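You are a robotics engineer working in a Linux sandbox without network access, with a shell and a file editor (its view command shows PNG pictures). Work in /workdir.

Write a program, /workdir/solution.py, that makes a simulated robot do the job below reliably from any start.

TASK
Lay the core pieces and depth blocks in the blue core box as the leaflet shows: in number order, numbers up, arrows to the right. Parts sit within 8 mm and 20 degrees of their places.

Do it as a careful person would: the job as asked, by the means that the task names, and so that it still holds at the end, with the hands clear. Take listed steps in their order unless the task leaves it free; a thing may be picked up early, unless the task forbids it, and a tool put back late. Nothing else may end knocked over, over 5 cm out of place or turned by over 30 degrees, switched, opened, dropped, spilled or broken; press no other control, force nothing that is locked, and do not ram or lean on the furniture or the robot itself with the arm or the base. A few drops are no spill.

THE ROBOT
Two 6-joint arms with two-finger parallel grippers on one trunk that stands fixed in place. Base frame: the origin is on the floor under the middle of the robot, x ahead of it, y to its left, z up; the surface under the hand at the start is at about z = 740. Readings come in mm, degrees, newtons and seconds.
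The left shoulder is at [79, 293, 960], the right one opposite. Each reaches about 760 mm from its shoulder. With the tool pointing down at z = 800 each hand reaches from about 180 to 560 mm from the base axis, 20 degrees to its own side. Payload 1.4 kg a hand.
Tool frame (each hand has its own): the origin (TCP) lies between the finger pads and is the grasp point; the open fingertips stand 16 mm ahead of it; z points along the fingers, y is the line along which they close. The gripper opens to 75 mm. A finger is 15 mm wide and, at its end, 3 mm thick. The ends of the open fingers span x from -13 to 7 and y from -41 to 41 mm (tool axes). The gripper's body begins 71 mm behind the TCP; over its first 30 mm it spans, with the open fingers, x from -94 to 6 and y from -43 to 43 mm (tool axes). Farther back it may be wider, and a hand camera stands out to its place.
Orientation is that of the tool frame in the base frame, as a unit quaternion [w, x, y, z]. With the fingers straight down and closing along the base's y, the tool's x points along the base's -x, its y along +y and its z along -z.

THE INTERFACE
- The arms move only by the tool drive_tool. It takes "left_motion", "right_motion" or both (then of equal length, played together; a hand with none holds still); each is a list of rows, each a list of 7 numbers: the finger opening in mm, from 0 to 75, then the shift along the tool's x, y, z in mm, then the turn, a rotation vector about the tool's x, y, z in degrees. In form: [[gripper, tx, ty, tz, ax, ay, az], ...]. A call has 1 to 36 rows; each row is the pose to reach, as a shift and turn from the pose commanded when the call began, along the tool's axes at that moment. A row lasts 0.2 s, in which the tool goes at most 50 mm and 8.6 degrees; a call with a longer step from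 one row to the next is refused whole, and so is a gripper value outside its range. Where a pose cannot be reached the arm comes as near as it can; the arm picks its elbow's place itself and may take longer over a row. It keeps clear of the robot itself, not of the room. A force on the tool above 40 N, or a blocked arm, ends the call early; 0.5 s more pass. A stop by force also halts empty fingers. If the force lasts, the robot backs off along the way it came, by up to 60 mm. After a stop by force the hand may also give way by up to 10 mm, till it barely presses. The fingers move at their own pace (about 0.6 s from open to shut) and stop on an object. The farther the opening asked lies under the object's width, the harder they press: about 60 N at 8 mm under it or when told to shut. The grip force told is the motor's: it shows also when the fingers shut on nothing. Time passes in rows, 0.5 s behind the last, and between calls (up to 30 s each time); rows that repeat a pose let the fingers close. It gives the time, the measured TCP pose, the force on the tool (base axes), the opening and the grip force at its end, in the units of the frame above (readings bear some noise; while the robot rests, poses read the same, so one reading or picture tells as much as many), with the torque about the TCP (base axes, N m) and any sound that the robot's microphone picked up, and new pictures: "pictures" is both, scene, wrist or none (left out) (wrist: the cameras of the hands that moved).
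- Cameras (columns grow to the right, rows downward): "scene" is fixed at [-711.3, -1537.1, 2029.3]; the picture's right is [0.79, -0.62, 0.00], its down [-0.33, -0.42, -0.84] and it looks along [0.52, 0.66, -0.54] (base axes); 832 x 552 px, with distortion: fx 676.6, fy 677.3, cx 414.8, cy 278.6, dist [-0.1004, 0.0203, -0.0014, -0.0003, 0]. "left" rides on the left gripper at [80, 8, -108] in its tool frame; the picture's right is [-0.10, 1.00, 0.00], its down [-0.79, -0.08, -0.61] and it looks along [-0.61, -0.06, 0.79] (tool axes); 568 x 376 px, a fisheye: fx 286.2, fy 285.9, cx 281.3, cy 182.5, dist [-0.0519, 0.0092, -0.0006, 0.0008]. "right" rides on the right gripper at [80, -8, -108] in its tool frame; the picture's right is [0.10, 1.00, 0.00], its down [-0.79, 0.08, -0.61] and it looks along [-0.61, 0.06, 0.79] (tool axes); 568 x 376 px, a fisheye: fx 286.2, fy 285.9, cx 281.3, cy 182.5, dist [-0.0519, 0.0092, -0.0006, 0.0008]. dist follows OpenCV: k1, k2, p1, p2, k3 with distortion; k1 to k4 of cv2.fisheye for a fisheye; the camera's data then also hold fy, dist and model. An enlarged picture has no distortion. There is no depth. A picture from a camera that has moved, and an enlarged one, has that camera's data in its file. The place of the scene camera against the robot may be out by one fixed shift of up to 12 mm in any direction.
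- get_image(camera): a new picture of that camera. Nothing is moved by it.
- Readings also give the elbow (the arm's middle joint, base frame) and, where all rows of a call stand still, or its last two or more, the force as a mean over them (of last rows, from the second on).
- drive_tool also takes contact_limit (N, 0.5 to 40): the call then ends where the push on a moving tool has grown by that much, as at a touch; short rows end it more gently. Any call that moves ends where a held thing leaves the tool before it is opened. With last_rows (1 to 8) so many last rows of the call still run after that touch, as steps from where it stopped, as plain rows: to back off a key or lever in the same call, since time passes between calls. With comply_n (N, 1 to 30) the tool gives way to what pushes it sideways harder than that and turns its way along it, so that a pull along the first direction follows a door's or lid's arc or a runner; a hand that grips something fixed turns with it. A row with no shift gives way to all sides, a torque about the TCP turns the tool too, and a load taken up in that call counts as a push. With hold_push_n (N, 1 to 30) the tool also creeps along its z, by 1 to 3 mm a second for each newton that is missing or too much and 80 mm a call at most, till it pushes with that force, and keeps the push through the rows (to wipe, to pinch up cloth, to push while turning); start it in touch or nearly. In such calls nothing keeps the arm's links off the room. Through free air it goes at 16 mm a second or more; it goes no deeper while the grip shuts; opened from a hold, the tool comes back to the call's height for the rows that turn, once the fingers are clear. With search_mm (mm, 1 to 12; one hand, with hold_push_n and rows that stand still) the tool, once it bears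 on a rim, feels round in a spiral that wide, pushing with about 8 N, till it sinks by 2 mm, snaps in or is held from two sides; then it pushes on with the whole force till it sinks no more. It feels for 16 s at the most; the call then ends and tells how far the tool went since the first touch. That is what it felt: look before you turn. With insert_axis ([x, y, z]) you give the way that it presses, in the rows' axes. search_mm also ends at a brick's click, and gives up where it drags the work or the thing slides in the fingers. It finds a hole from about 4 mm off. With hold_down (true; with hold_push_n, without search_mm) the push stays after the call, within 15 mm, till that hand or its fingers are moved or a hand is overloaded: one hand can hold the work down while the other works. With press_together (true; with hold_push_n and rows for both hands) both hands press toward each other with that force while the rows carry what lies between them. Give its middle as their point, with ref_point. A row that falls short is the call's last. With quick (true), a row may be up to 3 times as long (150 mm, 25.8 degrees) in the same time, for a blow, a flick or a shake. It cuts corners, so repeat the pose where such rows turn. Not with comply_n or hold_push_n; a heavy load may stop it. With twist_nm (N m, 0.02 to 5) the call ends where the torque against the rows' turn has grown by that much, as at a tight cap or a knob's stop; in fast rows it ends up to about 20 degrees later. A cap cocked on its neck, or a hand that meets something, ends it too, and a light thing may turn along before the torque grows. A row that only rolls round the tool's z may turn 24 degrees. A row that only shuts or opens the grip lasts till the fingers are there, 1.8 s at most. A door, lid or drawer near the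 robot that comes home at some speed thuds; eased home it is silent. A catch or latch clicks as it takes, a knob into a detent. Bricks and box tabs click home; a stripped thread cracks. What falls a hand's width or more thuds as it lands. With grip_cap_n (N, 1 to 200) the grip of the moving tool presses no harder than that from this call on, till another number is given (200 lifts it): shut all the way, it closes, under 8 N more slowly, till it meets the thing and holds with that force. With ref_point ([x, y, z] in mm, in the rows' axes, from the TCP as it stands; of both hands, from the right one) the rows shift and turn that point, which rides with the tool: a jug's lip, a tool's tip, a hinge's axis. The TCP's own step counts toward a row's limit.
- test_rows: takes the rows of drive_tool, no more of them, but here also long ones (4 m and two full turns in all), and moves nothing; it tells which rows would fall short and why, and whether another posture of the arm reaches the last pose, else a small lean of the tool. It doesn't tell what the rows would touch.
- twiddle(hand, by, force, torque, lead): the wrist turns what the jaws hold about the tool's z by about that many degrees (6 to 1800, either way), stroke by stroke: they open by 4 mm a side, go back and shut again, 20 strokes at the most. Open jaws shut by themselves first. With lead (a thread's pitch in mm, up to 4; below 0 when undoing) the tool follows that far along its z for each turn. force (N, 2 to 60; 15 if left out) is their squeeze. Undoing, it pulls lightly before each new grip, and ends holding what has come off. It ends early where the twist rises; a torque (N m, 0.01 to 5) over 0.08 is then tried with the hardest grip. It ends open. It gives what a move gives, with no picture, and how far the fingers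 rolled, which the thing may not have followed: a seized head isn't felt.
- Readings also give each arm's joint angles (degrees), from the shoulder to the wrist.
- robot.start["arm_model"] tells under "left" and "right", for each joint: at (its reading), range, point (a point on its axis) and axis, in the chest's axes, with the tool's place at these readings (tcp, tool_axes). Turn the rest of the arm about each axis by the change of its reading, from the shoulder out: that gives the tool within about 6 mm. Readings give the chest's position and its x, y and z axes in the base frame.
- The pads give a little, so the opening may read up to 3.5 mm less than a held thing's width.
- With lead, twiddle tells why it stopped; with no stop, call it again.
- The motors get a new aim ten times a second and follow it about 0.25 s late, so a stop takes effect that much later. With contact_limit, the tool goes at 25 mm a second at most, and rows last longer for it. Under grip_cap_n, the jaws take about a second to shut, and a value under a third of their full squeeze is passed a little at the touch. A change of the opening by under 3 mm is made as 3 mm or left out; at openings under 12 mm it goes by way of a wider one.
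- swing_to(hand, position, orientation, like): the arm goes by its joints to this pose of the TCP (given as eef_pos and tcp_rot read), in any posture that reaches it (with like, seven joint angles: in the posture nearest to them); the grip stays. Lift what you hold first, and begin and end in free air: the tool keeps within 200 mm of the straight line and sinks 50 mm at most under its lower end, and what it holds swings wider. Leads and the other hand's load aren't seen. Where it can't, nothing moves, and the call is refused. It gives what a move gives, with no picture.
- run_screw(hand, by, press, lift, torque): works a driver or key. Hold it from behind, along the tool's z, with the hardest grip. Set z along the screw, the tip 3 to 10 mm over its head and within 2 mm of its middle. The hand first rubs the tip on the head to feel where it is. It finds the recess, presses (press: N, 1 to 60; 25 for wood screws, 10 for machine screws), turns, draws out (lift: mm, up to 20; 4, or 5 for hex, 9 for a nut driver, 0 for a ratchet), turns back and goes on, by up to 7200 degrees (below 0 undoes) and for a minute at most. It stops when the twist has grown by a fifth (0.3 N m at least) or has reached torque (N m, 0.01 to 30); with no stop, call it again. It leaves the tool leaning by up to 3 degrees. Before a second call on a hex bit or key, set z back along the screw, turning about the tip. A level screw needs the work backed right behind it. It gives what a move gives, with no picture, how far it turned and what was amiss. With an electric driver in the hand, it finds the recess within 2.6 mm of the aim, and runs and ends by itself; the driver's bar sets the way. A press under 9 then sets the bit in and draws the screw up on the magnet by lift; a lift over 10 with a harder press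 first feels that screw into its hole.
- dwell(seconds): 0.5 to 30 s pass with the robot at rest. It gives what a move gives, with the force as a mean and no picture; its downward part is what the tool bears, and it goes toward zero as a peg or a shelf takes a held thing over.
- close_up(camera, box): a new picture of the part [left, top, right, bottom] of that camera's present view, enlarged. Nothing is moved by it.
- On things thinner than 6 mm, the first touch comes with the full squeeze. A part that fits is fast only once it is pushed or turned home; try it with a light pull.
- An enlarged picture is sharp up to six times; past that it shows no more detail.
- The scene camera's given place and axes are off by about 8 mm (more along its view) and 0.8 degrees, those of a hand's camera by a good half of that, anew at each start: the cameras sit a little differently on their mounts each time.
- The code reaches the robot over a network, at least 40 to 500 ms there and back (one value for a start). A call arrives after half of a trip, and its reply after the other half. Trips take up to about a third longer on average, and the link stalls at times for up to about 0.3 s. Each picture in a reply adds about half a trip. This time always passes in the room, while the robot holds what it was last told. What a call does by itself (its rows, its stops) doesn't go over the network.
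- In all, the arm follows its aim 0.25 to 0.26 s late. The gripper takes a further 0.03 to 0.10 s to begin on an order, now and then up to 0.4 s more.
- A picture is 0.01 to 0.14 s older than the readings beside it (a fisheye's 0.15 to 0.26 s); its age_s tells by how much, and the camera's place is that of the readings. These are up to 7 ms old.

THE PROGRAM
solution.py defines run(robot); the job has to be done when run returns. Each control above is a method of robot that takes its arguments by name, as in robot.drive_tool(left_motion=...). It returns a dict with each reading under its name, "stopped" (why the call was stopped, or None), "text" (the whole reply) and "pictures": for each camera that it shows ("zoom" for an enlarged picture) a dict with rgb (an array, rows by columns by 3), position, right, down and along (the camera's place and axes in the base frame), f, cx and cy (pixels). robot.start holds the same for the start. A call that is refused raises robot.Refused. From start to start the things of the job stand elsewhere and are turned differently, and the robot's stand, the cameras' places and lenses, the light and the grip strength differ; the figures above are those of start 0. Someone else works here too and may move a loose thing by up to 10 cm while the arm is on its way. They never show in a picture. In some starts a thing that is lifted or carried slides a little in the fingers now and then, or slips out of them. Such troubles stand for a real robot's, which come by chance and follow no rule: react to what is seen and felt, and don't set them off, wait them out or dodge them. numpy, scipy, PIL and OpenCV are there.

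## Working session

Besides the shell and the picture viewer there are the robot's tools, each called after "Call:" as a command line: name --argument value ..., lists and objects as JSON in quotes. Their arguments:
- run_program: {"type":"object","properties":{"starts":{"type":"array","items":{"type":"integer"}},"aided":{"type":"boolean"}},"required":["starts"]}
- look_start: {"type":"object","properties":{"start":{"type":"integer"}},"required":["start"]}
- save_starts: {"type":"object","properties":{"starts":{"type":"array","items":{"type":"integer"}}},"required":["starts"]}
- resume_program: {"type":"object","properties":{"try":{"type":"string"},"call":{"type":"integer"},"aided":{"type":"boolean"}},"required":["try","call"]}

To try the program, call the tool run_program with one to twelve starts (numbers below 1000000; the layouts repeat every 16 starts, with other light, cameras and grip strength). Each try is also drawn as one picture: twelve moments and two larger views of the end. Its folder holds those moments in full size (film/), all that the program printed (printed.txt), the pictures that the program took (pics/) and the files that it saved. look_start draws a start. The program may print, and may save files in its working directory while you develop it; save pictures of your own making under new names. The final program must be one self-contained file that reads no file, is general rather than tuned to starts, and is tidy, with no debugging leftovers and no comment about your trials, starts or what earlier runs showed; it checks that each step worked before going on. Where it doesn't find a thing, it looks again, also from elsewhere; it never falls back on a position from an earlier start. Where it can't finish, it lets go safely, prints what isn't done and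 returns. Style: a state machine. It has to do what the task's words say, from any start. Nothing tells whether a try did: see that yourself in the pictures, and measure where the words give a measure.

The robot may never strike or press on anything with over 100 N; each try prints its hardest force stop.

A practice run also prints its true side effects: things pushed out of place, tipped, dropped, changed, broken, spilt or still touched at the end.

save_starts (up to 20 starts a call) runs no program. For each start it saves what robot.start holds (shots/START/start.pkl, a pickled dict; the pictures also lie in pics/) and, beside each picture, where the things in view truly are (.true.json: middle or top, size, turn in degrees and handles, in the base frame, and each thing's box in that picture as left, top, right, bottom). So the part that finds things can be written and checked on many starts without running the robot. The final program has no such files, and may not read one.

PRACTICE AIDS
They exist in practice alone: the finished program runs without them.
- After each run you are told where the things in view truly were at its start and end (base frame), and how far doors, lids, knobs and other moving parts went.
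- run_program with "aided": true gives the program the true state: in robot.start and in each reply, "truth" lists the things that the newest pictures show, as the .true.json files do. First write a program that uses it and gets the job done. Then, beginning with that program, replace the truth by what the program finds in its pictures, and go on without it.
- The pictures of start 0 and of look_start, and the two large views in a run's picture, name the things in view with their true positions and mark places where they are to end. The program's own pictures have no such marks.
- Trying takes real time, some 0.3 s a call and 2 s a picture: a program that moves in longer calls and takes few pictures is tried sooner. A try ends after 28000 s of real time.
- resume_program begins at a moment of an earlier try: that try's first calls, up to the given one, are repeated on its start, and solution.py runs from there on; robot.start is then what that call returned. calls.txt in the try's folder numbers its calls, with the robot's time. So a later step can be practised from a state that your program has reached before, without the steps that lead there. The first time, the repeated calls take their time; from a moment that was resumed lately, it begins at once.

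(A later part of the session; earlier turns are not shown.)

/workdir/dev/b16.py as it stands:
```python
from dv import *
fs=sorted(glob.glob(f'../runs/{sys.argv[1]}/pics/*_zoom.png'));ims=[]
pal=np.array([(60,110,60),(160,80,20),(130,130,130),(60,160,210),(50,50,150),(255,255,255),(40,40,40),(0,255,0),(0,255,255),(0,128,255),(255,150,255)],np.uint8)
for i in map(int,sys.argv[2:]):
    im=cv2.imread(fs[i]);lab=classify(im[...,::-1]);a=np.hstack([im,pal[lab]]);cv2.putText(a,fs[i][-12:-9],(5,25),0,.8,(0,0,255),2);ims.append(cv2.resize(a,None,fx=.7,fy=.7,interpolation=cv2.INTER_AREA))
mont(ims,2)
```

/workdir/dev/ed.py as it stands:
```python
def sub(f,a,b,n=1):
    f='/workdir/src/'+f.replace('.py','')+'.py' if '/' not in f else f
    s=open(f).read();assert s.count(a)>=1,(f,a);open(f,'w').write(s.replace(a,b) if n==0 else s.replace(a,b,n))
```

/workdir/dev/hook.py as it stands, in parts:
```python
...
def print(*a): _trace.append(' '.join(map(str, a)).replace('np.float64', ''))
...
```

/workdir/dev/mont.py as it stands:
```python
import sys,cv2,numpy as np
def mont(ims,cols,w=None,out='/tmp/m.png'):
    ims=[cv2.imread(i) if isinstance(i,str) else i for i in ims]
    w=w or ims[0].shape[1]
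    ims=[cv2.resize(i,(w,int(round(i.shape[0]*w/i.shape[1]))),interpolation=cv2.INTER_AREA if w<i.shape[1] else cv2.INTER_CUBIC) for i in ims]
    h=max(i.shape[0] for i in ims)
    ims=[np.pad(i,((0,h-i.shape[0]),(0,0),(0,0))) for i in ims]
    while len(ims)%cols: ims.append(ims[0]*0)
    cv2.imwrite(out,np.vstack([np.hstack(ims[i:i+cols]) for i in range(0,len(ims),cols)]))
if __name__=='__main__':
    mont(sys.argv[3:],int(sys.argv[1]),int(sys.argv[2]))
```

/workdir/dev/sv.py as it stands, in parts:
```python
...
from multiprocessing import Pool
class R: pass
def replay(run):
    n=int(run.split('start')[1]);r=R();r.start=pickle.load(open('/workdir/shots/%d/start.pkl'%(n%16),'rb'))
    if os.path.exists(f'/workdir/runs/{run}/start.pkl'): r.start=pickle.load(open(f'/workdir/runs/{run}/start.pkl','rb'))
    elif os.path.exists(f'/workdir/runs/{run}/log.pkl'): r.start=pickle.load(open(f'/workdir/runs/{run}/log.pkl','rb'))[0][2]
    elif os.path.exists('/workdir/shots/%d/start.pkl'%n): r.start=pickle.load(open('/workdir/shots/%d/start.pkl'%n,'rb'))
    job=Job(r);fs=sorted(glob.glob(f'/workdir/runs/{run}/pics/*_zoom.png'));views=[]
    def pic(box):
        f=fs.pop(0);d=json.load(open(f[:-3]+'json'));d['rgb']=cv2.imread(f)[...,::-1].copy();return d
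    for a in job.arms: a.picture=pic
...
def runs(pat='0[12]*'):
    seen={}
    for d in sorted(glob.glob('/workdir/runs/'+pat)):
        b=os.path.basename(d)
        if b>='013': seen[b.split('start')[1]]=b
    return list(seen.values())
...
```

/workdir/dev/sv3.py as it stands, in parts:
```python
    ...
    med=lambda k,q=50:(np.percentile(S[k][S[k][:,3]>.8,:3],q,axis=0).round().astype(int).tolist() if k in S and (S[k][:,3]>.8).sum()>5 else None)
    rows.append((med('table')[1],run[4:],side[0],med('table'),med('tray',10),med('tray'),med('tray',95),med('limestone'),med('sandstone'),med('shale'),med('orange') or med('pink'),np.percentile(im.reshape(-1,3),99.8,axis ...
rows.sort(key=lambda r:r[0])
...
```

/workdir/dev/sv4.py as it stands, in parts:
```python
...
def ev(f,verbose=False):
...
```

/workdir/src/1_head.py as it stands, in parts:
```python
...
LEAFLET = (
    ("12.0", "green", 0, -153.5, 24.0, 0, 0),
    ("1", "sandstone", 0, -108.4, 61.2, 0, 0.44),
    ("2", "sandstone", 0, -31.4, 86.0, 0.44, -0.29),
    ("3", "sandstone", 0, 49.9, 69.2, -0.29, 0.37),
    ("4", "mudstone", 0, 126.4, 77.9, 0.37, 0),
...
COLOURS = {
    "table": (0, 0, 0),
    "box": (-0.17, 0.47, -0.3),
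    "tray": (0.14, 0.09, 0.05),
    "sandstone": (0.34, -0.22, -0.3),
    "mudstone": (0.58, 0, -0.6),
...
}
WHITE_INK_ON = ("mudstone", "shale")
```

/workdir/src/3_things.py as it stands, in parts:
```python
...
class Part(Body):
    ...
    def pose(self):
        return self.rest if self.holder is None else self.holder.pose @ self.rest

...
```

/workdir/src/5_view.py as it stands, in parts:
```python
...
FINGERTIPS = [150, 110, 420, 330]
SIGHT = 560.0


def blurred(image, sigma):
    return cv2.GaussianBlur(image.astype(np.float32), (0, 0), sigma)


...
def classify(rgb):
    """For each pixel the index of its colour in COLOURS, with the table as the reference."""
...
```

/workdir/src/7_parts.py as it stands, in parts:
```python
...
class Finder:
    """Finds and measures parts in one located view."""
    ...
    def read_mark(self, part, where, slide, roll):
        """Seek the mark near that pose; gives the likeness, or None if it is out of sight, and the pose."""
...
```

```bash
cd /workdir; sed -n 88,145p src/9_job.py; cat src/3_things.py; cd dev; cat dv.py; python3 b16.py 024_start205 0 1 3 4 5 10
```

```text
        """Bring the arm to its side of the table, unless it is there. Tells whether it is out of the way."""
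        rest = pose((250, 490 * arm.sign, TABLE + 220)) @ turned(z=35 * arm.sign) @ DOWN
        if norm(difference(rest, arm.tool)[:3]) > 50:
            self.travel(arm, rest)
        return norm(difference(rest, arm.tool)[:3]) < 150

    def go(self, arm, tool):
        """Bring the tool there, with the other arm out of the way."""
        return all(self.park(other) for other in self.arms if other is not arm) and self.travel(arm, tool)

    def go_to_see(self, arms, point, distance, headings=(0, 90, -90), slope=8):
        """Bring the camera of the arm that does it best over the point; gives that arm, or None."""
        choices = [(*self.planner.viewpoint(arm, point, distance, headings, slope), arm) for arm in arms]
        tool, cost, arm = min(choices, key=lambda choice: choice[1] - choice[2].sign * point[1] / 1000)
        if not self.holding:
            arm.opening = 75.0
        return arm if np.isfinite(cost) and self.go(arm, tool) else None

    def find_holder(self, arms, holder, near, moved=False):
        """Look for the box or a tray from high up, first over that point and then round it."""
        for shift in ((0, 0), (0, 90), (0, -90), (-80, 0), (80, 0), (0, 180), (0, -180)):
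            arm = self.go_to_see(arms, np.r_[near + shift, TABLE], 370, (0,))
            if arm is not None and self.site.discover(self.take_view(arm), holder, self.parts, moved):
                return True
        print(f"The {holder.colour} was not found.")
        return False

    def take_view(self, arm):
        if self.holding:
            self.part.put(arm.tool @ inv(self.move.grip))
        return View(arm, arm.picture(WIDE))

    def look(self, arm, wanted=None):
        """Take a picture and bring all it shows up to date, above all the wanted part. Tells whether it showed."""
        view = self.take_view(arm)
        self.located, self.astray = self.site.locate(view, self.parts)
        if not self.located:
            return False
        finder = Finder(view, self.site.found, self.parts)
        if self.holding:
            tool = view.pose @ inv(arm.camera_mount(arm.error))
            sighting = finder.measure_held(wanted, tool, tool @ inv(self.move.grip))
            if sighting.score > THERE:
                finder.accept(sighting)
                self.move.grip = inv(sighting.pose) @ tool
        elif wanted is not None and wanted.pose is not None:
            finder.confirm(wanted)
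        for part in self.parts:
            if part is not wanted and part.pose is not None and not finder.track(part):
                self.doubted.add(part)
        finder.search(thorough=wanted is not None and wanted.pose is None)
        self.doubted -= {part for part in self.parts if part.sighted_in is view}
        return wanted is None or wanted.sighted_in is view

    # What is known of the parts.

    def worth_trying(self):
        return [part for part in self.parts if self.tries[part] < TRIES_PER_PART]
# ------------------------------------------------------------------------------ things


def slab(x0, x1, y0, y1, height):
    return Prism([(y0, 0), (y1, 0), (y1, height), (y0, height)], x0, x1)


class Holder(Body):
    """The box or a tray: walls round V-shaped channels."""

    def __init__(self, colour, channels, half_length, floor, walls):
        self.colour, self.channels, self.half_length = colour, channels, half_length
        self.seat = floor + RADIUS
        first, last = min(channels) - 34, max(channels) + 34
        ribs = [Prism([(max(y - 22, first), floor), (min(y + 22, last), floor),
                       (min(y + 8.15, last), floor + 14.1), (max(y - 8.15, first), floor + 14.1)],
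                      -half_length, half_length) for y in np.arange(first, last + 1, 68)]
        bottom = slab(-half_length - 1, half_length + 1, first - 1, last + 1, floor)
        super().__init__(walls + ribs + [bottom])

    def seat_pose(self, channel, along):
        """The pose of a part that lies in this channel with its number up."""
        return self.pose @ shifted(along, channel, self.seat)


def core_box():
    walls = [slab(-179.5, 179.5, -111, -97.7, 23.5), slab(-179.5, 179.5, 106, 111, 60),
             slab(-179.5, -167.8, -97.7, 106, 35), slab(167.8, 179.5, -97.7, 106, 35)]
    return Holder("box", ROWS, 167.8, 8.3, walls)


def tray():
    walls = [slab(-124.8, 124.8, -138.7, -136, 17.6), slab(-124.8, 124.8, 136, 138.7, 17.6),
             slab(-124.8, -122.1, -136, 136, 17.6), slab(122.1, 124.8, -136, 136, 17.6)]
    return Holder("tray", (102, 34, -34, -102), 122.1, 4.0, walls)


def written(text, width):
    """The text's strokes, centred and shrunk to that width, and the breadth of the pen."""
    strokes, cursor = [], 0.0
    for character in text:
        glyph = [np.array([point.split(",") for point in stroke.split()], float) + (cursor, 0)
                 for stroke in STROKES[character].split(";")]
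        strokes += glyph
        cursor = np.vstack(glyph)[:, 0].max() + 7
    span = cursor - 7
    scale = min(1.0, width / (span + 4.6))
    return [(stroke - (span / 2, 0)) * scale for stroke in strokes], 4.6 * scale


class Part(Body):
    """A core piece or a depth block. Its origin is the middle of its axis."""

    def __init__(self, mark, material, row, along, length, *slants):
        self.mark, self.material, self.row, self.along, self.length = mark, material, row, along, length
        self.is_block = "." in mark
        self.name = f"depth block {mark}" if self.is_block else f"core piece {mark}"
        self.holder = None
        self.rest = None
        self.last_seen = None
        self.sighted_in = None
        self.guessed = False
        angles = np.radians(np.arange(0, 360, 10))
        section = BLOCK_SECTION if self.is_block else RADIUS * np.c_[np.cos(angles), np.sin(angles)]
        super().__init__([Prism(section, -length / 2, length / 2, slants, step=3)])
        self.surface, self.areas = self.patches()
        self.arrow = ARROW * (min(1.0, length / 59.5), 1)
        self.template = self.draw_mark()

    @property
    def pose(self):
        return self.rest if self.holder is None else self.holder.pose @ self.rest

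    @property
    def known(self):
        """Whether the part has a pose that rests on more than its shape."""
        return self.rest is not None and not self.guessed

    def put(self, where, holder=None):
        """Note where the part is, in which holder it is seated, or (None) that it is lost."""
        self.holder = holder
        self.rest = where if holder is None else inv(holder.pose) @ where

    def skin(self, flat):
        """The points of the marked surface at these (along, across) places."""
        along, across = flat[..., 0], flat[..., 1]
        if self.is_block:
            return np.stack([along, across, np.full_like(along, BLOCK_TOP)], -1)
        return np.stack([along, RADIUS * np.sin(across / RADIUS), RADIUS * np.cos(across / RADIUS)], -1)

    def patches(self):
        """Points spread over the surface, each with its outward area vector."""
        prism = self.prisms[0]
        first, last = (ring[::1 if self.is_block else 2] for ring in prism.ends)
        points, areas = [], []
        for i in range(len(first)):
            side = first[i] - first[i - 1]
            lines = list(zip(spaced(first[i - 1], first[i], 7), spaced(last[i - 1], last[i], 7)))
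            for a, b in lines:
                strip = spaced(a, b, 6)
                points.extend(strip)
                areas.extend([np.cross(side, b - a) / len(lines) / len(strip)] * len(strip))
        for ring, normal in zip(prism.ends, prism.normals[-2:]):
            y, z = grid(np.arange(-18, 19, 6.0), np.arange(-18, 19, 6.0)).reshape(-1, 2).T
            face = np.c_[(normal @ ring[0] - normal[1] * y) / normal[0], y, z]
            face = face[prism.distance(face) < 0.1]
            points.extend(face)
            areas.extend([36 * normal / abs(normal[0])] * len(face))
        return np.array(points), np.array(areas)

    def draw_mark(self):
        """The mark as brightness on the unrolled skin, two pixels to the mm."""
        half = np.array((9, 18) if self.is_block else (24, 13))
        canvas = np.zeros(half[::-1] * 20, np.float32)

        def pixels(points):
            return np.round((points + half) * 10 - 0.5).astype(np.int32)

        if self.is_block:
            strokes, pen = written(self.mark, 29.5)
            strokes = [stroke[:, ::-1] * (-1, 1) - (1, 0) for stroke in strokes]
        else:
            squeeze = self.arrow[0, 0] / ARROW[0, 0]
            strokes, pen = written(self.mark, 21 * squeeze)
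            strokes = [stroke - (9.8 * squeeze, 0) for stroke in strokes]
            cv2.fillPoly(canvas, [pixels(self.arrow)], 1)
        cv2.polylines(canvas, [pixels(stroke) for stroke in strokes], False, 1, round(pen * 10))
        canvas = cv2.resize(canvas, None, fx=0.2, fy=0.2, interpolation=cv2.INTER_AREA)
        return cv2.GaussianBlur(canvas, (0, 0), 1) * (1 if self.material in WHITE_INK_ON else -1)

    def edges(self, eye, with_mark=False):
        points, tangents = super().edges(eye)
        if self.is_block or not with_mark:
            return points, tangents
        sides = list(zip(self.arrow, np.roll(self.arrow, 1, 0)))
        flat = np.vstack([spaced(a, b, 1.5) for a, b in sides])
        ahead = np.vstack([spaced(a, b, 1.5) + unit(b - a) * 0.1 for a, b in sides])
        arrow = self.skin(flat)
        facing = dot(unit(arrow * (0, 1, 1)), unit(eye - arrow)) > 0.3
        return np.vstack([points, arrow[facing]]), np.vstack([tangents, unit(self.skin(ahead) - arrow)[facing]])


import sys;sys.path.insert(0,'/workdir')
from solution import *
from builtins import print
import pickle,time,json,glob
from mont import mont
from lg import load,zooms
np.set_printoptions(suppress=True,precision=1,linewidth=200)
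def draw(view,bodies,k=2,txt=''):
    im=cv2.resize(view.rgb[...,::-1],None,fx=k,fy=k,interpolation=cv2.INTER_CUBIC)
    m=cv2.resize(view.free,None,fx=k,fy=k);cv2.drawContours(im,cv2.findContours((m>.5).astype(np.uint8),cv2.RETR_LIST,cv2.CHAIN_APPROX_SIMPLE)[0],-1,(0,255,255))
    bodies=[b for b in bodies if b.pose is not None]
    for b in bodies:
        P,D=view.edges(b,b.pose,[o for o in bodies if o is not b or isinstance(b,Holder)])
        for u in (view.project(P)+.5)*k-.5: cv2.circle(im,tuple((u*8).round().astype(int).tolist()),8,(255,0,255) if isinstance(b,Holder) else (0,255,0) if b.holder else (0,0,255),-1,cv2.LINE_AA,3)
    cv2.putText(im,txt,(5,25),0,.8,(0,0,255),2)
    return im
def yaw(T): return np.degrees(np.arctan2(T[1,0],T[0,0]))
def desc(p):
    if p.pose is None: return p.mark+':?'
    T=p.pose;return '%s:%s y%.0f r%.0f p%.0f%s'%(p.mark,T[:3,3].round(1),yaw(T),np.degrees(np.arctan2(T[2,1],T[2,2])),np.degrees(np.arcsin(T[2,0])),('' if p.holder else ' LOOSE')+' GUESS'*int(p.guessed))
```

View /tmp/m.png

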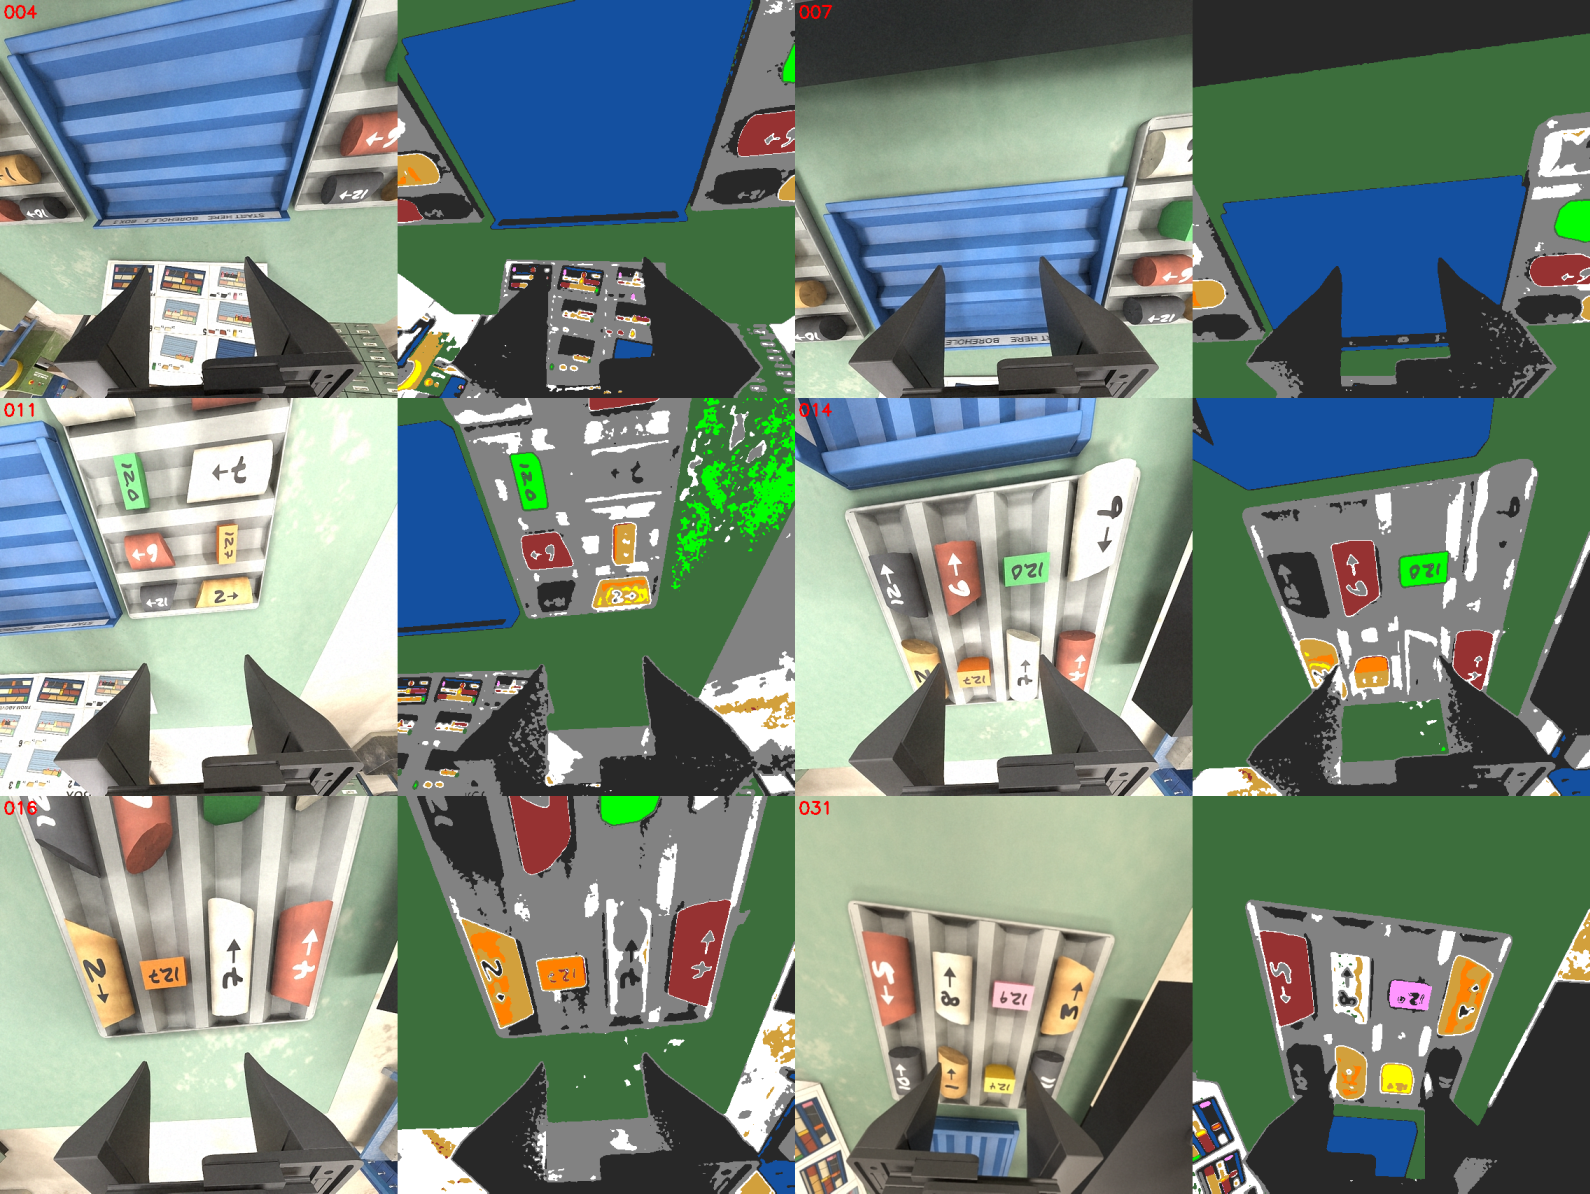

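```bash
cd /workdir/dev; cat > sv5.py <<'EOF'
from sv4 import *
def sh(v,knee=170,soft=96):
    l=np.log(np.minimum(v,knee)-soft*np.log(1-((v-knee)/soft).clip(0))+8);return np.stack([l[...,0]-l[...,1],l[...,2]-l[...,1],l.mean(-1)],-1)
def marg(a,lo,p,base=0,which='max',soft=96):
    def f(x,t):
        d=norm((sh(x,soft=soft)[:,None]-sh(t,soft=soft)-np.array(list(COLOURS.values())))*(1,1,.11),axis=-1)
        b=getattr(x,which)(1,keepdims=True)
        m=np.ones(len(M));m[:3]=0
        return d<=d.min(1,keepdims=True)+m*(base+a*((b-lo)/(255-lo)).clip(0)**p)
    return f
if __name__=='__main__':
    print('old',ev(old))
    for a in [(.15,200,1),(.25,200,2),(.25,215,1),(.35,215,2),(.3,225,1),(.25,215,1,.02),(.25,215,1,0,'mean'),(.25,215,1,0,'max',110)]: print(a,ev(marg(*a)))
EOF
python3 sv5.py
```

```text
old tabl 0.67/0.93 box 0.98/1.00 tray 0.10/0.90 sand 0.12/0.89 muds 0.06/0.93 lime 0.09/0.83 shal 0.68/0.95 gree 0.47/0.84 yell 0.73/0.94 oran 0.51/0.79 pink 0.66/0.96
     sand>muds 0.02/0.86 sand>oran 0.04/0.51 muds>pink 0.01/0.94 lime>tray 0.11/0.76 lime>shal 0.03/0.89 oran>sand 0.12/0.30 tray>shal 0.08/0.84 gree>tabl 0.07/0.19 gree>tray 0.07/0.39
(0.15, 200, 1) tabl 0.67/0.93 box 0.98/1.00 tray 0.10/0.90 sand 0.20/0.93 muds 0.47/0.94 lime 0.57/0.94 shal 0.69/0.96 gree 0.47/0.84 yell 0.87/0.95 oran 0.51/0.80 pink 0.66/0.96
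     sand>muds 0.08/0.86 sand>oran 0.09/0.67 muds>pink 0.02/0.94 lime>tray 0.11/0.76 lime>sand 0.15/0.69 lime>shal 0.11/1.00 lime>pink 0.02/0.82 oran>sand 0.14/0.30 tray>shal 0.10/1.00 gree>tabl 0.07/0.19 gree>tray 0.07/0.39 yell>sand 0.07/0.29
(0.25, 200, 2) tabl 0.67/0.93 box 0.98/1.00 tray 0.10/0.90 sand 0.22/0.94 muds 0.45/0.94 lime 0.57/0.94 shal 0.69/0.96 gree 0.47/0.84 yell 0.87/0.95 oran 0.51/0.80 pink 0.84/0.97
     sand>muds 0.10/0.93 sand>oran 0.10/0.73 muds>pink 0.02/0.94 lime>tray 0.11/0.76 lime>sand 0.20/0.76 lime>muds 0.06/0.92 lime>shal 0.25/1.00 lime>pink 0.04/0.89 oran>sand 0.14/0.30 oran>muds 0.07/0.38 tray>shal 0.10/1.00 tabl>shal 0.01/0.60 gree>tabl 0.07/0.19 gree>tray 0.07/0.39 yell>sand 0.08/0.30 pink>muds 0.08/0.35
(0.25, 215, 1) tabl 0.67/0.93 box 0.98/1.00 tray 0.10/0.90 sand 0.22/0.94 muds 0.45/0.94 lime 0.57/0.94 shal 0.69/0.96 gree 0.47/0.84 yell 0.87/0.95 oran 0.51/0.80 pink 0.84/0.97
     sand>muds 0.10/0.93 sand>oran 0.10/0.75 muds>pink 0.02/0.94 lime>tray 0.11/0.76 lime>sand 0.22/0.76 lime>muds 0.07/0.96 lime>shal 0.28/1.00 lime>pink 0.04/0.90 oran>sand 0.14/0.30 oran>muds 0.07/0.38 tray>shal 0.10/1.00 tabl>lime 0.06/0.56 tabl>shal 0.01/0.67 gree>tabl 0.07/0.19 gree>tray 0.07/0.39 yell>sand 0.08/0.30 pink>muds 0.09/0.38
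(0.35, 215, 2) tabl 0.67/0.93 box 0.98/1.00 tray 0.10/0.90 sand 0.24/0.94 muds 0.40/0.94 lime 0.57/0.94 shal 0.69/0.96 gree 0.47/0.84 yell 0.87/0.95 oran 0.51/0.80 pink 0.84/0.98
     sand>muds 0.10/0.98 sand>lime 0.06/0.47 sand>oran 0.09/0.75 muds>pink 0.02/0.94 lime>tray 0.11/0.76 lime>sand 0.26/0.98 lime>muds 0.15/0.92 lime>shal 0.28/1.00 lime>pink 0.07/0.92 oran>sand 0.14/0.30 oran>muds 0.07/0.38 tray>shal 0.10/1.00 tabl>lime 0.06/0.50 tabl>shal 0.01/0.56 gree>tabl 0.07/0.19 gree>tray 0.07/0.39 yell>sand 0.08/0.30 pink>muds 0.12/0.72
(0.3, 225, 1) tabl 0.67/0.93 box 0.98/1.00 tray 0.10/0.90 sand 0.22/0.94 muds 0.40/0.94 lime 0.57/0.94 shal 0.69/0.96 gree 0.47/0.84 yell 0.87/0.95 oran 0.51/0.80 pink 0.84/0.98
     sand>muds 0.10/0.95 sand>oran 0.10/0.75 muds>pink 0.02/0.94 lime>tray 0.11/0.76 lime>sand 0.24/0.98 lime>muds 0.11/0.94 lime>shal 0.29/1.00 lime>pink 0.05/0.89 oran>sand 0.14/0.30 oran>muds 0.07/0.38 tray>shal 0.10/1.00 tabl>lime 0.06/0.55 tabl>shal 0.01/0.61 gree>tabl 0.07/0.19 gree>tray 0.07/0.39 yell>sand 0.08/0.30 pink>muds 0.11/0.66
(0.25, 215, 1, 0.02) tabl 0.67/0.93 box 0.98/1.00 tray 0.10/0.90 sand 0.22/0.94 muds 0.60/0.94 lime 0.73/0.96 shal 0.73/0.98 gree 0.47/0.84 yell 0.87/0.96 oran 0.51/0.81 pink 0.87/0.98
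     sand>muds 0.11/0.95 sand>lime 0.06/0.38 sand>oran 0.11/0.75 muds>pink 0.03/1.00 lime>tray 0.11/0.76 lime>sand 0.25/0.98 lime>muds 0.09/1.00 lime>shal 0.32/1.00 lime>pink 0.05/0.90 oran>sand 0.16/0.30 oran>muds 0.08/0.40 oran>lime 0.06/0.22 tray>shal 0.20/1.00 tabl>lime 0.06/0.69 tabl>shal 0.02/0.79 gree>tabl 0.07/0.19 gree>tray 0.07/0.39 yell>sand 0.08/0.30 pink>muds 0.12/0.45
(0.25, 215, 1, 0, 'mean') tabl 0.67/0.93 box 0.98/1.00 tray 0.10/0.90 sand 0.12/0.89 muds 0.06/0.93 lime 0.57/0.94 shal 0.69/0.96 gree 0.47/0.84 yell 0.83/0.95 oran 0.51/0.79 pink 0.84/0.97
     sand>muds 0.02/0.86 sand>oran 0.04/0.51 muds>pink 0.01/0.94 lime>tray 0.11/0.76 lime>sand 0.15/0.71 lime>muds 0.02/0.89 lime>shal 0.16/1.00 lime>pink 0.03/0.84 oran>sand 0.12/0.30 tray>shal 0.10/1.00 gree>tabl 0.07/0.19 gree>tray 0.07/0.39
(0.25, 215, 1, 0, 'max', 110) tabl 0.73/0.94 box 0.98/1.00 tray 0.17/0.91 sand 0.53/0.94 muds 0.66/0.94 lime 0.56/0.94 shal 0.69/0.96 gree 0.47/0.84 yell 0.87/0.95 oran 0.51/0.80 pink 0.76/0.97
     sand>muds 0.07/0.62 sand>lime 0.07/0.51 sand>oran 0.08/0.67 lime>tray 0.14/0.81 lime>sand 0.15/0.71 lime>muds 0.02/0.78 lime>shal 0.29/0.99 lime>pink 0.02/0.79 oran>sand 0.16/0.30 oran>muds 0.06/0.33 tray>shal 0.09/1.00 tabl>lime 0.06/0.46 tabl>shal 0.01/0.45 gree>tabl 0.07/0.19 gree>tray 0.07/0.39 yell>sand 0.10/0.33 pink>muds 0.09/0.38 pink>shal 0.06/0.37
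```

```bash
cd /workdir/dev; cat > sv6.py <<'EOF'
from sv5 import *
def union(*fs):
    def f(x,t):
        r=np.any([g(x,t) for g in fs],0);r[:,:3]=fs[0](x,t)[:,:3];return r
    return f
def white(level,mats=('limestone','pink')):
    def f(x,t):
        r=np.zeros((len(x),len(M)),bool)
        for m in mats: r[:,M.index(m)]=x.min(1)>level
        return r
    return f
def plain(soft): return marg(0,200,1,soft=soft)
for n,f in dict(s110=plain(110),s130=plain(130),u96_130=union(old,plain(130)),u96_170=union(old,plain(170)),u96_130w225=union(old,plain(130),white(225)),u96_130w215=union(old,plain(130),white(215)),u96_170w220=union(old,plain(170),white(220)),
   u3=union(old,plain(120),plain(200),white(220)),fw=union(old,new(170,96,.3,0)),fw2=union(old,new(170,96,.3,0),new(170,130,.3,0)),fw3=union(old,new(170,130,.3,0),white(220))).items(): print(n,ev(f))
f=union(old,plain(130),white(220))
for m in M[2:]:
    r=sorted((round(f(S[m][:,:3],t)[:,M.index(m)].mean(),2),n,t.round().tolist(),np.median(S[m][:,:3],0).round().tolist()) for n,t,S in V if m in S)[:4];print(m,*r,sep='\n   ')
EOF
python3 sv6.py
```

```text
s110 tabl 0.73/0.94 box 0.98/1.00 tray 0.17/0.91 sand 0.47/0.94 muds 0.66/0.94 lime 0.06/0.84 shal 0.68/0.95 gree 0.47/0.84 yell 0.71/0.94 oran 0.49/0.78 pink 0.66/0.95
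     sand>muds 0.00/0.46 lime>tray 0.14/0.81 lime>shal 0.03/0.85 oran>sand 0.13/0.30 tray>shal 0.08/0.82 gree>tabl 0.07/0.19 gree>tray 0.07/0.39 yell>sand 0.06/0.29
s130 tabl 0.73/0.94 box 0.98/1.00 tray 0.22/0.91 sand 0.62/0.95 muds 0.66/0.94 lime 0.04/0.81 shal 0.68/0.95 gree 0.47/0.84 yell 0.70/0.93 oran 0.49/0.78 pink 0.65/0.95
     lime>tray 0.16/0.88 lime>shal 0.02/0.81 oran>sand 0.14/0.30 tray>shal 0.07/0.78 gree>tabl 0.07/0.19 gree>tray 0.08/0.39 yell>sand 0.07/0.30
u96_130 tabl 0.67/0.93 box 0.98/1.00 tray 0.10/0.90 sand 0.62/0.95 muds 0.66/0.94 lime 0.09/0.86 shal 0.68/0.95 gree 0.47/0.84 yell 0.75/0.94 oran 0.51/0.79 pink 0.66/0.96
     sand>muds 0.02/0.86 sand>oran 0.04/0.51 muds>pink 0.01/0.94 lime>tray 0.11/0.76 lime>shal 0.03/0.89 oran>sand 0.14/0.30 tray>shal 0.08/0.85 gree>tabl 0.07/0.19 gree>tray 0.07/0.39 yell>sand 0.07/0.30
u96_170 tabl 0.67/0.93 box 0.98/1.00 tray 0.10/0.90 sand 0.62/0.95 muds 0.66/0.94 lime 0.09/0.85 shal 0.68/0.95 gree 0.47/0.84 yell 0.75/0.94 oran 0.51/0.79 pink 0.66/0.96
     sand>muds 0.02/0.86 sand>oran 0.04/0.51 muds>pink 0.01/0.94 lime>tray 0.11/0.76 lime>shal 0.03/0.89 oran>sand 0.16/0.30 tray>shal 0.08/0.84 gree>tabl 0.07/0.19 gree>tray 0.07/0.39 yell>sand 0.08/0.30
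u96_130w225 tabl 0.67/0.93 box 0.98/1.00 tray 0.10/0.90 sand 0.62/0.95 muds 0.66/0.94 lime 0.57/0.93 shal 0.68/0.95 gree 0.47/0.84 yell 0.75/0.94 oran 0.51/0.79 pink 0.84/0.98
     sand>muds 0.02/0.86 sand>oran 0.04/0.51 muds>pink 0.01/0.94 lime>tray 0.11/0.76 lime>shal 0.03/0.89 lime>pink 0.17/0.90 oran>sand 0.14/0.30 tray>shal 0.08/0.85 gree>tabl 0.07/0.19 gree>tray 0.07/0.39 yell>sand 0.07/0.30
u96_130w215 tabl 0.67/0.93 box 0.98/1.00 tray 0.10/0.90 sand 0.62/0.95 muds 0.66/0.94 lime 0.57/0.94 shal 0.68/0.95 gree 0.47/0.84 yell 0.75/0.94 oran 0.51/0.79 pink 0.84/0.98
     sand>muds 0.02/0.86 sand>oran 0.04/0.51 muds>pink 0.01/0.94 lime>tray 0.11/0.76 lime>shal 0.03/0.89 lime>pink 0.26/0.96 oran>sand 0.14/0.30 tray>shal 0.08/0.85 gree>tabl 0.07/0.19 gree>tray 0.07/0.39 yell>sand 0.07/0.30
u96_170w220 tabl 0.67/0.93 box 0.98/1.00 tray 0.10/0.90 sand 0.62/0.95 muds 0.66/0.94 lime 0.57/0.94 shal 0.68/0.95 gree 0.47/0.84 yell 0.75/0.94 oran 0.51/0.79 pink 0.84/0.98
     sand>muds 0.02/0.86 sand>oran 0.04/0.51 muds>pink 0.01/0.94 lime>tray 0.11/0.76 lime>shal 0.03/0.89 lime>pink 0.22/0.92 oran>sand 0.16/0.30 tray>shal 0.08/0.84 gree>tabl 0.07/0.19 gree>tray 0.07/0.39 yell>sand 0.08/0.30
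u3 tabl 0.67/0.93 box 0.98/1.00 tray 0.10/0.90 sand 0.62/0.95 muds 0.66/0.94 lime 0.57/0.94 shal 0.68/0.95 gree 0.47/0.84 yell 0.75/0.94 oran 0.51/0.79 pink 0.84/0.98
     sand>muds 0.02/0.86 sand>oran 0.04/0.51 muds>pink 0.01/0.94 lime>tray 0.11/0.76 lime>shal 0.03/0.89 lime>pink 0.22/0.92 oran>sand 0.16/0.35 tray>shal 0.08/0.85 gree>tabl 0.07/0.19 gree>tray 0.07/0.39 yell>sand 0.09/0.33
fw tabl 0.67/0.93 box 0.98/1.00 tray 0.10/0.90 sand 0.19/0.94 muds 0.06/0.93 lime 0.69/0.95 shal 0.68/0.96 gree 0.47/0.84 yell 0.73/0.94 oran 0.51/0.79 pink 0.66/0.97
     sand>muds 0.02/0.86 sand>oran 0.04/0.51 muds>pink 0.02/1.00 lime>tray 0.11/0.76 lime>shal 0.03/0.89 oran>sand 0.27/0.40 tray>lime 0.03/0.52 tray>shal 0.10/0.84 gree>tabl 0.07/0.19 gree>tray 0.07/0.39 yell>sand 0.13/0.37 yell>oran 0.17/0.35 pink>lime 0.07/0.35
fw2 tabl 0.67/0.93 box 0.98/1.00 tray 0.10/0.90 sand 0.62/0.95 muds 0.66/0.94 lime 0.71/0.95 shal 0.68/0.96 gree 0.47/0.84 yell 0.73/0.94 oran 0.51/0.79 pink 0.66/0.97
     sand>muds 0.02/0.86 sand>oran 0.04/0.51 muds>pink 0.02/1.00 lime>tray 0.11/0.76 lime>shal 0.03/0.89 oran>sand 0.27/0.40 tray>lime 0.03/0.54 tray>shal 0.10/0.84 gree>tabl 0.07/0.19 gree>tray 0.07/0.39 yell>sand 0.14/0.37 yell>oran 0.18/0.37 pink>lime 0.07/0.37
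fw3 tabl 0.67/0.93 box 0.98/1.00 tray 0.10/0.90 sand 0.62/0.95 muds 0.66/0.94 lime 0.71/0.95 shal 0.68/0.96 gree 0.47/0.84 yell 0.73/0.94 oran 0.51/0.79 pink 0.88/0.98
     sand>muds 0.02/0.86 sand>oran 0.04/0.51 muds>pink 0.01/0.94 lime>tray 0.11/0.76 lime>shal 0.03/0.89 lime>pink 0.22/0.92 oran>sand 0.27/0.40 tray>shal 0.09/0.84 gree>tabl 0.07/0.19 gree>tray 0.07/0.39 yell>sand 0.14/0.37 yell>oran 0.16/0.37 pink>lime 0.06/0.37
tray
   (np.float64(0.1), 'start202l', [217.0, 244.0, 206.0], [183.0, 180.0, 166.0])
   (np.float64(0.12), 'start205l', [214.0, 240.0, 208.0], [195.0, 193.0, 183.0])
   (np.float64(0.13), 'start205l', [209.0, 233.0, 203.0], [172.0, 170.0, 161.0])
   (np.float64(0.26), 'start201r', [198.0, 233.0, 208.0], [195.0, 201.0, 195.0])
sandstone
   (np.float64(0.62), 'start28l', [126.0, 144.0, 125.0], [92.0, 77.0, 64.0])
   (np.float64(0.62), 'start59l', [170.0, 198.0, 168.0], [103.0, 94.0, 71.0])
   (np.float64(0.65), 'start39l', [115.0, 132.0, 113.0], [84.0, 76.0, 53.0])
   (np.float64(0.66), 'start27l', [160.0, 186.0, 162.0], [99.0, 88.0, 68.0])
mudstone
   (np.float64(0.66), 'start206l', [146.0, 166.0, 147.0], [141.0, 84.0, 72.0])
   (np.float64(0.67), 'start28l', [126.0, 144.0, 125.0], [138.0, 84.0, 72.0])
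   (np.float64(0.67), 'start28l', [141.0, 158.0, 139.0], [158.0, 97.0, 82.0])
   (np.float64(0.68), 'start30l', [157.0, 177.0, 142.0], [164.0, 98.0, 80.0])
limestone
   (np.float64(0.57), 'start207l', [151.0, 171.0, 145.0], [184.0, 180.0, 157.0])
   (np.float64(0.65), 'start30l', [152.0, 173.0, 138.0], [229.0, 217.0, 182.0])
   (np.float64(0.7), 'start206l', [146.0, 166.0, 147.0], [209.0, 201.0, 182.0])
   (np.float64(0.7), 'start207l', [149.0, 171.0, 144.0], [217.0, 211.0, 184.0])
shale
   (np.float64(0.68), 'start206l', [146.0, 166.0, 147.0], [68.0, 67.0, 68.0])
   (np.float64(0.69), 'start204l', [123.0, 140.0, 120.0], [57.0, 56.0, 54.0])
   (np.float64(0.69), 'start44l', [113.0, 134.0, 112.0], [48.0, 49.0, 47.0])
   (np.float64(0.76), 'start28l', [126.0, 144.0, 125.0], [63.0, 61.0, 59.0])
green
   (np.float64(0.47), 'start206l', [170.0, 192.0, 170.0], [56.0, 99.0, 57.0])
   (np.float64(0.6), 'start207l', [151.0, 171.0, 145.0], [44.0, 81.0, 43.0])
   (np.float64(0.62), 'start201l', [165.0, 188.0, 162.0], [52.0, 95.0, 51.0])
   (np.float64(0.64), 'start57l', [164.0, 186.0, 173.0], [54.0, 96.0, 58.0])
yellow
   (np.float64(0.75), 'start202r', [189.0, 217.0, 184.0], [195.0, 155.0, 43.0])
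   (np.float64(0.87), 'start25r', [172.0, 200.0, 173.0], [177.0, 144.0, 40.0])
   (np.float64(0.89), 'start201r', [198.0, 233.0, 208.0], [215.0, 179.0, 53.0])
   (np.float64(0.89), 'start53r', [118.0, 142.0, 125.0], [121.0, 98.0, 26.0])
orange
   (np.float64(0.51), 'start203l', [143.0, 165.0, 144.0], [114.0, 69.0, 45.0])
   (np.float64(0.51), 'start59l', [170.0, 198.0, 168.0], [145.0, 86.0, 48.0])
   (np.float64(0.56), 'start27l', [160.0, 186.0, 162.0], [134.0, 79.0, 44.0])
   (np.float64(0.59), 'start205l', [214.0, 240.0, 208.0], [210.0, 115.0, 45.0])
pink
   (np.float64(0.84), 'start39r', [117.0, 139.0, 121.0], [109.0, 65.0, 69.0])
   (np.float64(0.86), 'start53r', [111.0, 134.0, 116.0], [125.0, 77.0, 83.0])
   (np.float64(0.87), 'start42r', [136.0, 160.0, 130.0], [149.0, 90.0, 92.0])
   (np.float64(0.87), 'start56r', [139.0, 159.0, 140.0], [145.0, 86.0, 93.0])
```

```bash
cd /workdir; cat dev/ed.py build.sh; grep -n "labels\|classify" -r src dev/*.py | grep -v "^dev/sv4" | head -30; cp -r src /tmp/src_023
```

```text
def sub(f,a,b,n=1):
    f='/workdir/src/'+f.replace('.py','')+'.py' if '/' not in f else f
    s=open(f).read();assert s.count(a)>=1,(f,a);open(f,'w').write(s.replace(a,b) if n==0 else s.replace(a,b,n))
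#!/bin/bash
# build.sh [extra dev files...]
cd /workdir; cat src/[0-9]*.py "$@" > solution.py
src/5_view.py:36:def classify(rgb):
src/5_view.py:61:        self.labels = classify(self.rgb)
src/5_view.py:65:        self.free = np.pad(np.ones(np.array(self.labels.shape) - 6, np.float32), 3)
src/5_view.py:86:        return np.isin(self.labels, [list(COLOURS).index(colour) for colour in colours]).astype(np.float32)
dev/b16.py:5:    im=cv2.imread(fs[i]);lab=classify(im[...,::-1]);a=np.hstack([im,pal[lab]]);cv2.putText(a,fs[i][-12:-9],(5,25),0,.8,(0,0,255),2);ims.append(cv2.resize(a,None,fx=.7,fy=.7,interpolation=cv2.INTER_AREA))
dev/b7.py:10:mont([a,cv2.resize(pal[v.labels],a.shape[1::-1],interpolation=0)],2)
dev/c1.py:24:            px=v.project(P);px=px[rng.permutation(len(px))[:k]];s=lookup(sh,px);l=v.labels[px[:,1].round().astype(int),px[:,0].round().astype(int)]
dev/d2.py:8:        print(c,s.spot(v,s.box),np.bincount(v.labels.ravel(),minlength=11)*100//v.labels.size, v.rgb.shape)
dev/d2.py:9:        ims+=[v.rgb[...,::-1].copy(),PAL[v.labels]]
dev/s2.py:10:mont([draw(v,job.site.found+job.parts,1.25),pal[v.labels]],2)
```

```bash
cd /workdir; python3 - <<'EOF'
import sys;sys.path.insert(0,'dev')
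from ed import sub
sub('1_head','''WHITE_INK_ON = ("mudstone", "shale")
''','''PALE = ("limestone", "pink")
WHITE_INK_ON = ("mudstone", "shale")
''')
sub('5_view','''SIGHT = 560.0
''','''SIGHT = 560.0
# The cameras flatten highlights, more or less, over one level; over the other a pale thing just shows white.
KNEE, BLEACHED = 170, 220
SHOULDERS = (96, 140)
''')
sub('5_view','''def classify(rgb):
    """For each pixel the index of its colour in COLOURS, with the table as the reference."""
    values = blurred(rgb, 1.2)
    # The cameras flatten highlights, which would make bright colours look pale.
    highlights = ((values - 170) / 96).clip(0)
    logs = np.log(np.minimum(values, 170) - 96 * np.log(1 - highlights) + 8)
''','''def classify(values, shoulder):
    """For each pixel the index of its colour in COLOURS, with the table as the reference."""
    highlights = ((values - KNEE) / shoulder).clip(0)
    logs = np.log(np.minimum(values, KNEE) - shoulder * np.log(1 - highlights) + 8)
''')
sub('5_view','''        self.labels = classify(self.rgb)
''','''        values = blurred(self.rgb, 1.2)
        labels = np.array([classify(values, shoulder) for shoulder in SHOULDERS])
        self.masks = {colour: (labels == i).any(0) for i, colour in enumerate(COLOURS)}
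        for colour in PALE:
            self.masks[colour] |= values.min(-1) > BLEACHED
''')
sub('5_view','np.array(self.labels.shape) - 6','np.array(values.shape[:2]) - 6')
sub('5_view','''        return np.isin(self.labels, [list(COLOURS).index(colour) for colour in colours]).astype(np.float32)
''','''        """The mask of the pixels that may have one of these colours."""
        return np.any([self.masks[colour] for colour in colours], 0).astype(np.float32)
''')
EOF
./build.sh; cd dev; python3 - <<'EOF'
from ed import sub
f='/workdir/dev/sv.py'
sub(f,"d['rgb']=cv2.imread(f)[...,::-1].copy();return d","d['rgb']=expose(cv2.imread(f)[...,::-1].copy());return d")
sub(f,"class R: pass\n","""class R: pass
GAIN=float(os.environ.get('GAIN',1))
def expose(im):
    if GAIN==1: return im
    v=im.astype(np.float32);l=np.minimum(v,170)-105*np.log(1-((v-170)/105).clip(0));l*=GAIN
    return np.minimum(np.minimum(l,170)+105*(1-np.exp(-(l-170).clip(0)/105)),255).round().astype(np.uint8)
""")
EOF
time python3 sv.py
```

```text
013_start17 n=13 missing [] low {} 10s
013_start18 n=10 missing [] low {} 10s
013_start20 n=13 missing [] low {} 12s
014_start21 n=10 missing [] low {} 9s
014_start24 n=10 missing [] low {} 10s
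014_start25 n=11 missing [] low {'12.7': 0.45} 9s
017_start26 n=10 missing [] low {'12.7': 0.58} 8s
014_start27 n=10 missing [] low {'12.0': 0.49, '12.7': 0.42} 10s
014_start28 n=10 missing [] low {'12.7': 0.58} 9s
017_start19 n=10 missing [] low {'12.7': 0.49} 11s
017_start29 n=10 missing [] low {'12.7': 0.57} 10s
017_start30 n=10 missing [] low {'12.0': 0.52, '6': 0.54, '12.7': 0.45} 9s
017_start31 n=10 missing [] low {} 7s
018_start32 n=10 missing [] low {} 8s
018_start38 n=10 missing [] low {'12.7': 0.58} 10s
018_start42 n=10 missing [] low {} 10s
022_start33 n=10 missing [] low {} 9s
022_start39 n=10 missing [] low {'6': 0.6} 10s
019_start44 n=10 missing [] low {'12.7': 0.6} 9s
021_start50 n=10 missing [] low {} 11s
021_start52 n=10 missing ['11'] low {} 10s
021_start53 n=10 missing [] low {'12.0': 0.58} 9s
021_start56 n=10 missing [] low {} 9s
021_start57 n=11 missing [] low {'12.7': 0.55} 11s
021_start59 n=10 missing [] low {'12.0': 0.51, '12.7': 0.4} 9s
022_start45 n=10 missing [] low {} 11s
022_start51 n=10 missing [] low {'12.7': 0.56} 9s
023_start200 n=10 missing [] low {} 9s
023_start201 n=11 missing [] low {'12.4': 0.59, '12.7': 0.57} 11s
023_start202 n=11 missing [] low {'12.4': 0.52, '12.7': 0.44} 13s
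023_start203 n=10 missing [] low {'12.0': 0.5, '12.7': 0.41} 10s
023_start204 n=10 missing [] low {'12.7': 0.6} 9s
024_start205 n=10 missing [] low {'12.7': 0.36} 9s
024_start206 n=10 missing [] low {'12.0': 0.49, '6': 0.54, '12.7': 0.46, '12': 0.54} 8s
024_start207 n=10 missing [] low {} 9s
024_start208 n=10 missing [] low {} 7s
024_start209 n=10 missing [] low {} 10s
024_start210 n=10 missing [] low {} 9s
real	3m4.555s
user	5m59.171s
sys	0m3.374s
```

```bash
cd /workdir/dev; GAIN=1.3 python3 sv.py '02[134]*' | cut -c1-150; echo; GAIN=0.65 python3 sv.py '02[134]*'| cut -c1-150
```

```text
021_start50 n=10 missing [] low {} 13s
021_start52 n=10 missing ['11'] low {'12.4': 0.02, '12.7': 0.5} 15s
021_start53 n=10 missing [] low {'12.0': 0.58} 10s
021_start56 n=10 missing [] low {} 11s
021_start57 n=11 missing [] low {'12.7': 0.42} 11s
021_start59 n=10 missing [] low {'12.0': 0.51, '12.4': 0.45, '12.7': 0.4} 13s
023_start200 n=10 missing [] low {} 9s
023_start201 n=11 missing ['12.4', '8', '12.9'] low {'12.7': 0.44} 14s
023_start202 n=11 missing ['12.4', '8', '9', '12.7'] low {} 14s
023_start203 n=10 missing [] low {'12.0': 0.52, '12.7': 0.52} 10s
023_start204 n=10 missing [] low {'12.7': 0.56} 13s
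024_start205 n=10 missing [] low {'12.0': 0.54, '12.7': 0.36} 14s
024_start206 n=10 missing [] low {'12.0': 0.45, '6': 0.54, '12.7': 0.45, '12': 0.54} 11s
024_start207 n=10 missing [] low {} 11s
024_start208 n=10 missing [] low {} 10s
024_start209 n=10 missing [] low {} 11s
024_start210 n=10 missing [] low {} 9s

021_start50 n=10 missing [] low {} 10s
021_start52 n=10 missing ['9', '11'] low {'7': 0.49, '8': 0.48} 12s
021_start53 n=10 missing [] low {'12.0': 0.57} 11s
021_start56 n=10 missing [] low {} 10s
021_start57 n=11 missing ['9'] low {'7': 0.32, '12.7': 0.4} 13s
021_start59 n=10 missing ['7', '8', '9'] low {'12.0': 0.49, '12.7': 0.38} 14s
023_start200 n=10 missing [] low {} 11s
023_start201 n=11 missing ['12.4', '8', '9', '12.9'] low {'7': 0.43, '12.7': 0.46} 12s
023_start202 n=11 missing ['12.0', '6', '12.4', '8', '9', '12', '12.9'] low {'1': 0.55, '7': 0.11, '12.7': 0.37} 11s
023_start203 n=10 missing [] low {'12.0': 0.49, '7': 0.59, '12.7': 0.38} 11s
023_start204 n=10 missing [] low {'12.7': 0.59} 12s
024_start205 n=10 missing ['7', '9'] low {'12.7': 0.36} 10s
024_start206 n=10 missing [] low {'12.0': 0.45, '6': 0.54, '12.7': 0.45, '12': 0.52} 7s
024_start207 n=10 missing [] low {} 9s
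024_start208 n=10 missing [] low {} 8s
024_start209 n=10 missing [] low {} 9s
024_start210 n=10 missing [] low {} 8s
```

```bash
cd /workdir/dev; cat > sv7.py <<'EOF'
from sv import *
def one(run):
    job,views=replay(run);out=[]
    for v in views:
        f=Finder(v,job.site.found,job.parts)
        for p in job.parts:
            if not p.known: continue
            d=norm(p.pose[:3,3]-v.eye)
            if d>330 or p.sighted_in is not v: continue
            L={o.mark:f.read_mark(o,p.pose,4,10)[0] or 0 for o in job.parts if o.is_block==p.is_block}
            own=L.pop(p.mark);r=max(L,key=L.get);out.append((p.mark,own,L[r],r,d))
    return out
if __name__=='__main__':
    with Pool(2) as P: D=[x for o in P.imap(one,runs('02[134]*')) for x in o]
    for m in [e[0] for e in LEAFLET]:
        X=[x for x in D if x[0]==m];own=np.array([x[1] for x in X]);riv=np.array([x[2] for x in X])
        print(m,len(X),'own %.2f/%.2f rival %.2f/%.2f margin %.3f/%.3f'%(own.min(),np.median(own),np.median(riv),riv.max(),(own-riv).min(),np.median(own-riv)),set(x[3] for x in X))
EOF
python3 sv7.py
```

```text
12.0 17 own 0.09/0.91 rival 0.69/0.73 margin 0.092/0.211 {'12.7', '12.9', '12.4'}
1 17 own 0.94/0.96 rival 0.69/0.69 margin 0.259/0.268 {'7'}
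2 16 own 0.11/0.86 rival 0.68/0.75 margin 0.112/0.184 {'8', '1'}
3 17 own 0.83/0.93 rival 0.68/0.72 margin 0.211/0.253 {'2', '9'}
4 17 own 0.43/0.92 rival 0.65/0.66 margin 0.237/0.292 {'5', '6', '1'}
5 17 own 0.89/0.90 rival 0.62/0.64 margin 0.252/0.282 {'6', '4'}
6 17 own 0.13/0.94 rival 0.62/0.64 margin 0.126/0.328 {'5', '1'}
12.4 17 own 0.85/0.87 rival 0.83/0.86 margin 0.039/0.046 {'12.7'}
7 17 own 0.45/0.95 rival 0.70/0.72 margin 0.192/0.253 {'1'}
8 17 own 0.91/0.92 rival 0.70/0.71 margin 0.204/0.218 {'2', '9'}
9 17 own 0.34/0.90 rival 0.66/0.69 margin 0.211/0.248 {'8', '1'}
10 17 own 0.88/0.91 rival 0.00/0.61 margin 0.267/0.912 {'6', '1'}
12.7 17 own 0.11/0.93 rival 0.79/0.83 margin -0.010/0.141 {'12.4', '12.0'}
11 16 own 0.91/0.94 rival 0.64/0.64 margin 0.284/0.302 {'12'}
12 17 own 0.00/0.90 rival 0.68/0.74 margin -0.097/0.201 {'11', '1'}
12.9 17 own 0.86/0.89 rival 0.88/0.88 margin 0.009/0.013 {'12.4'}
```

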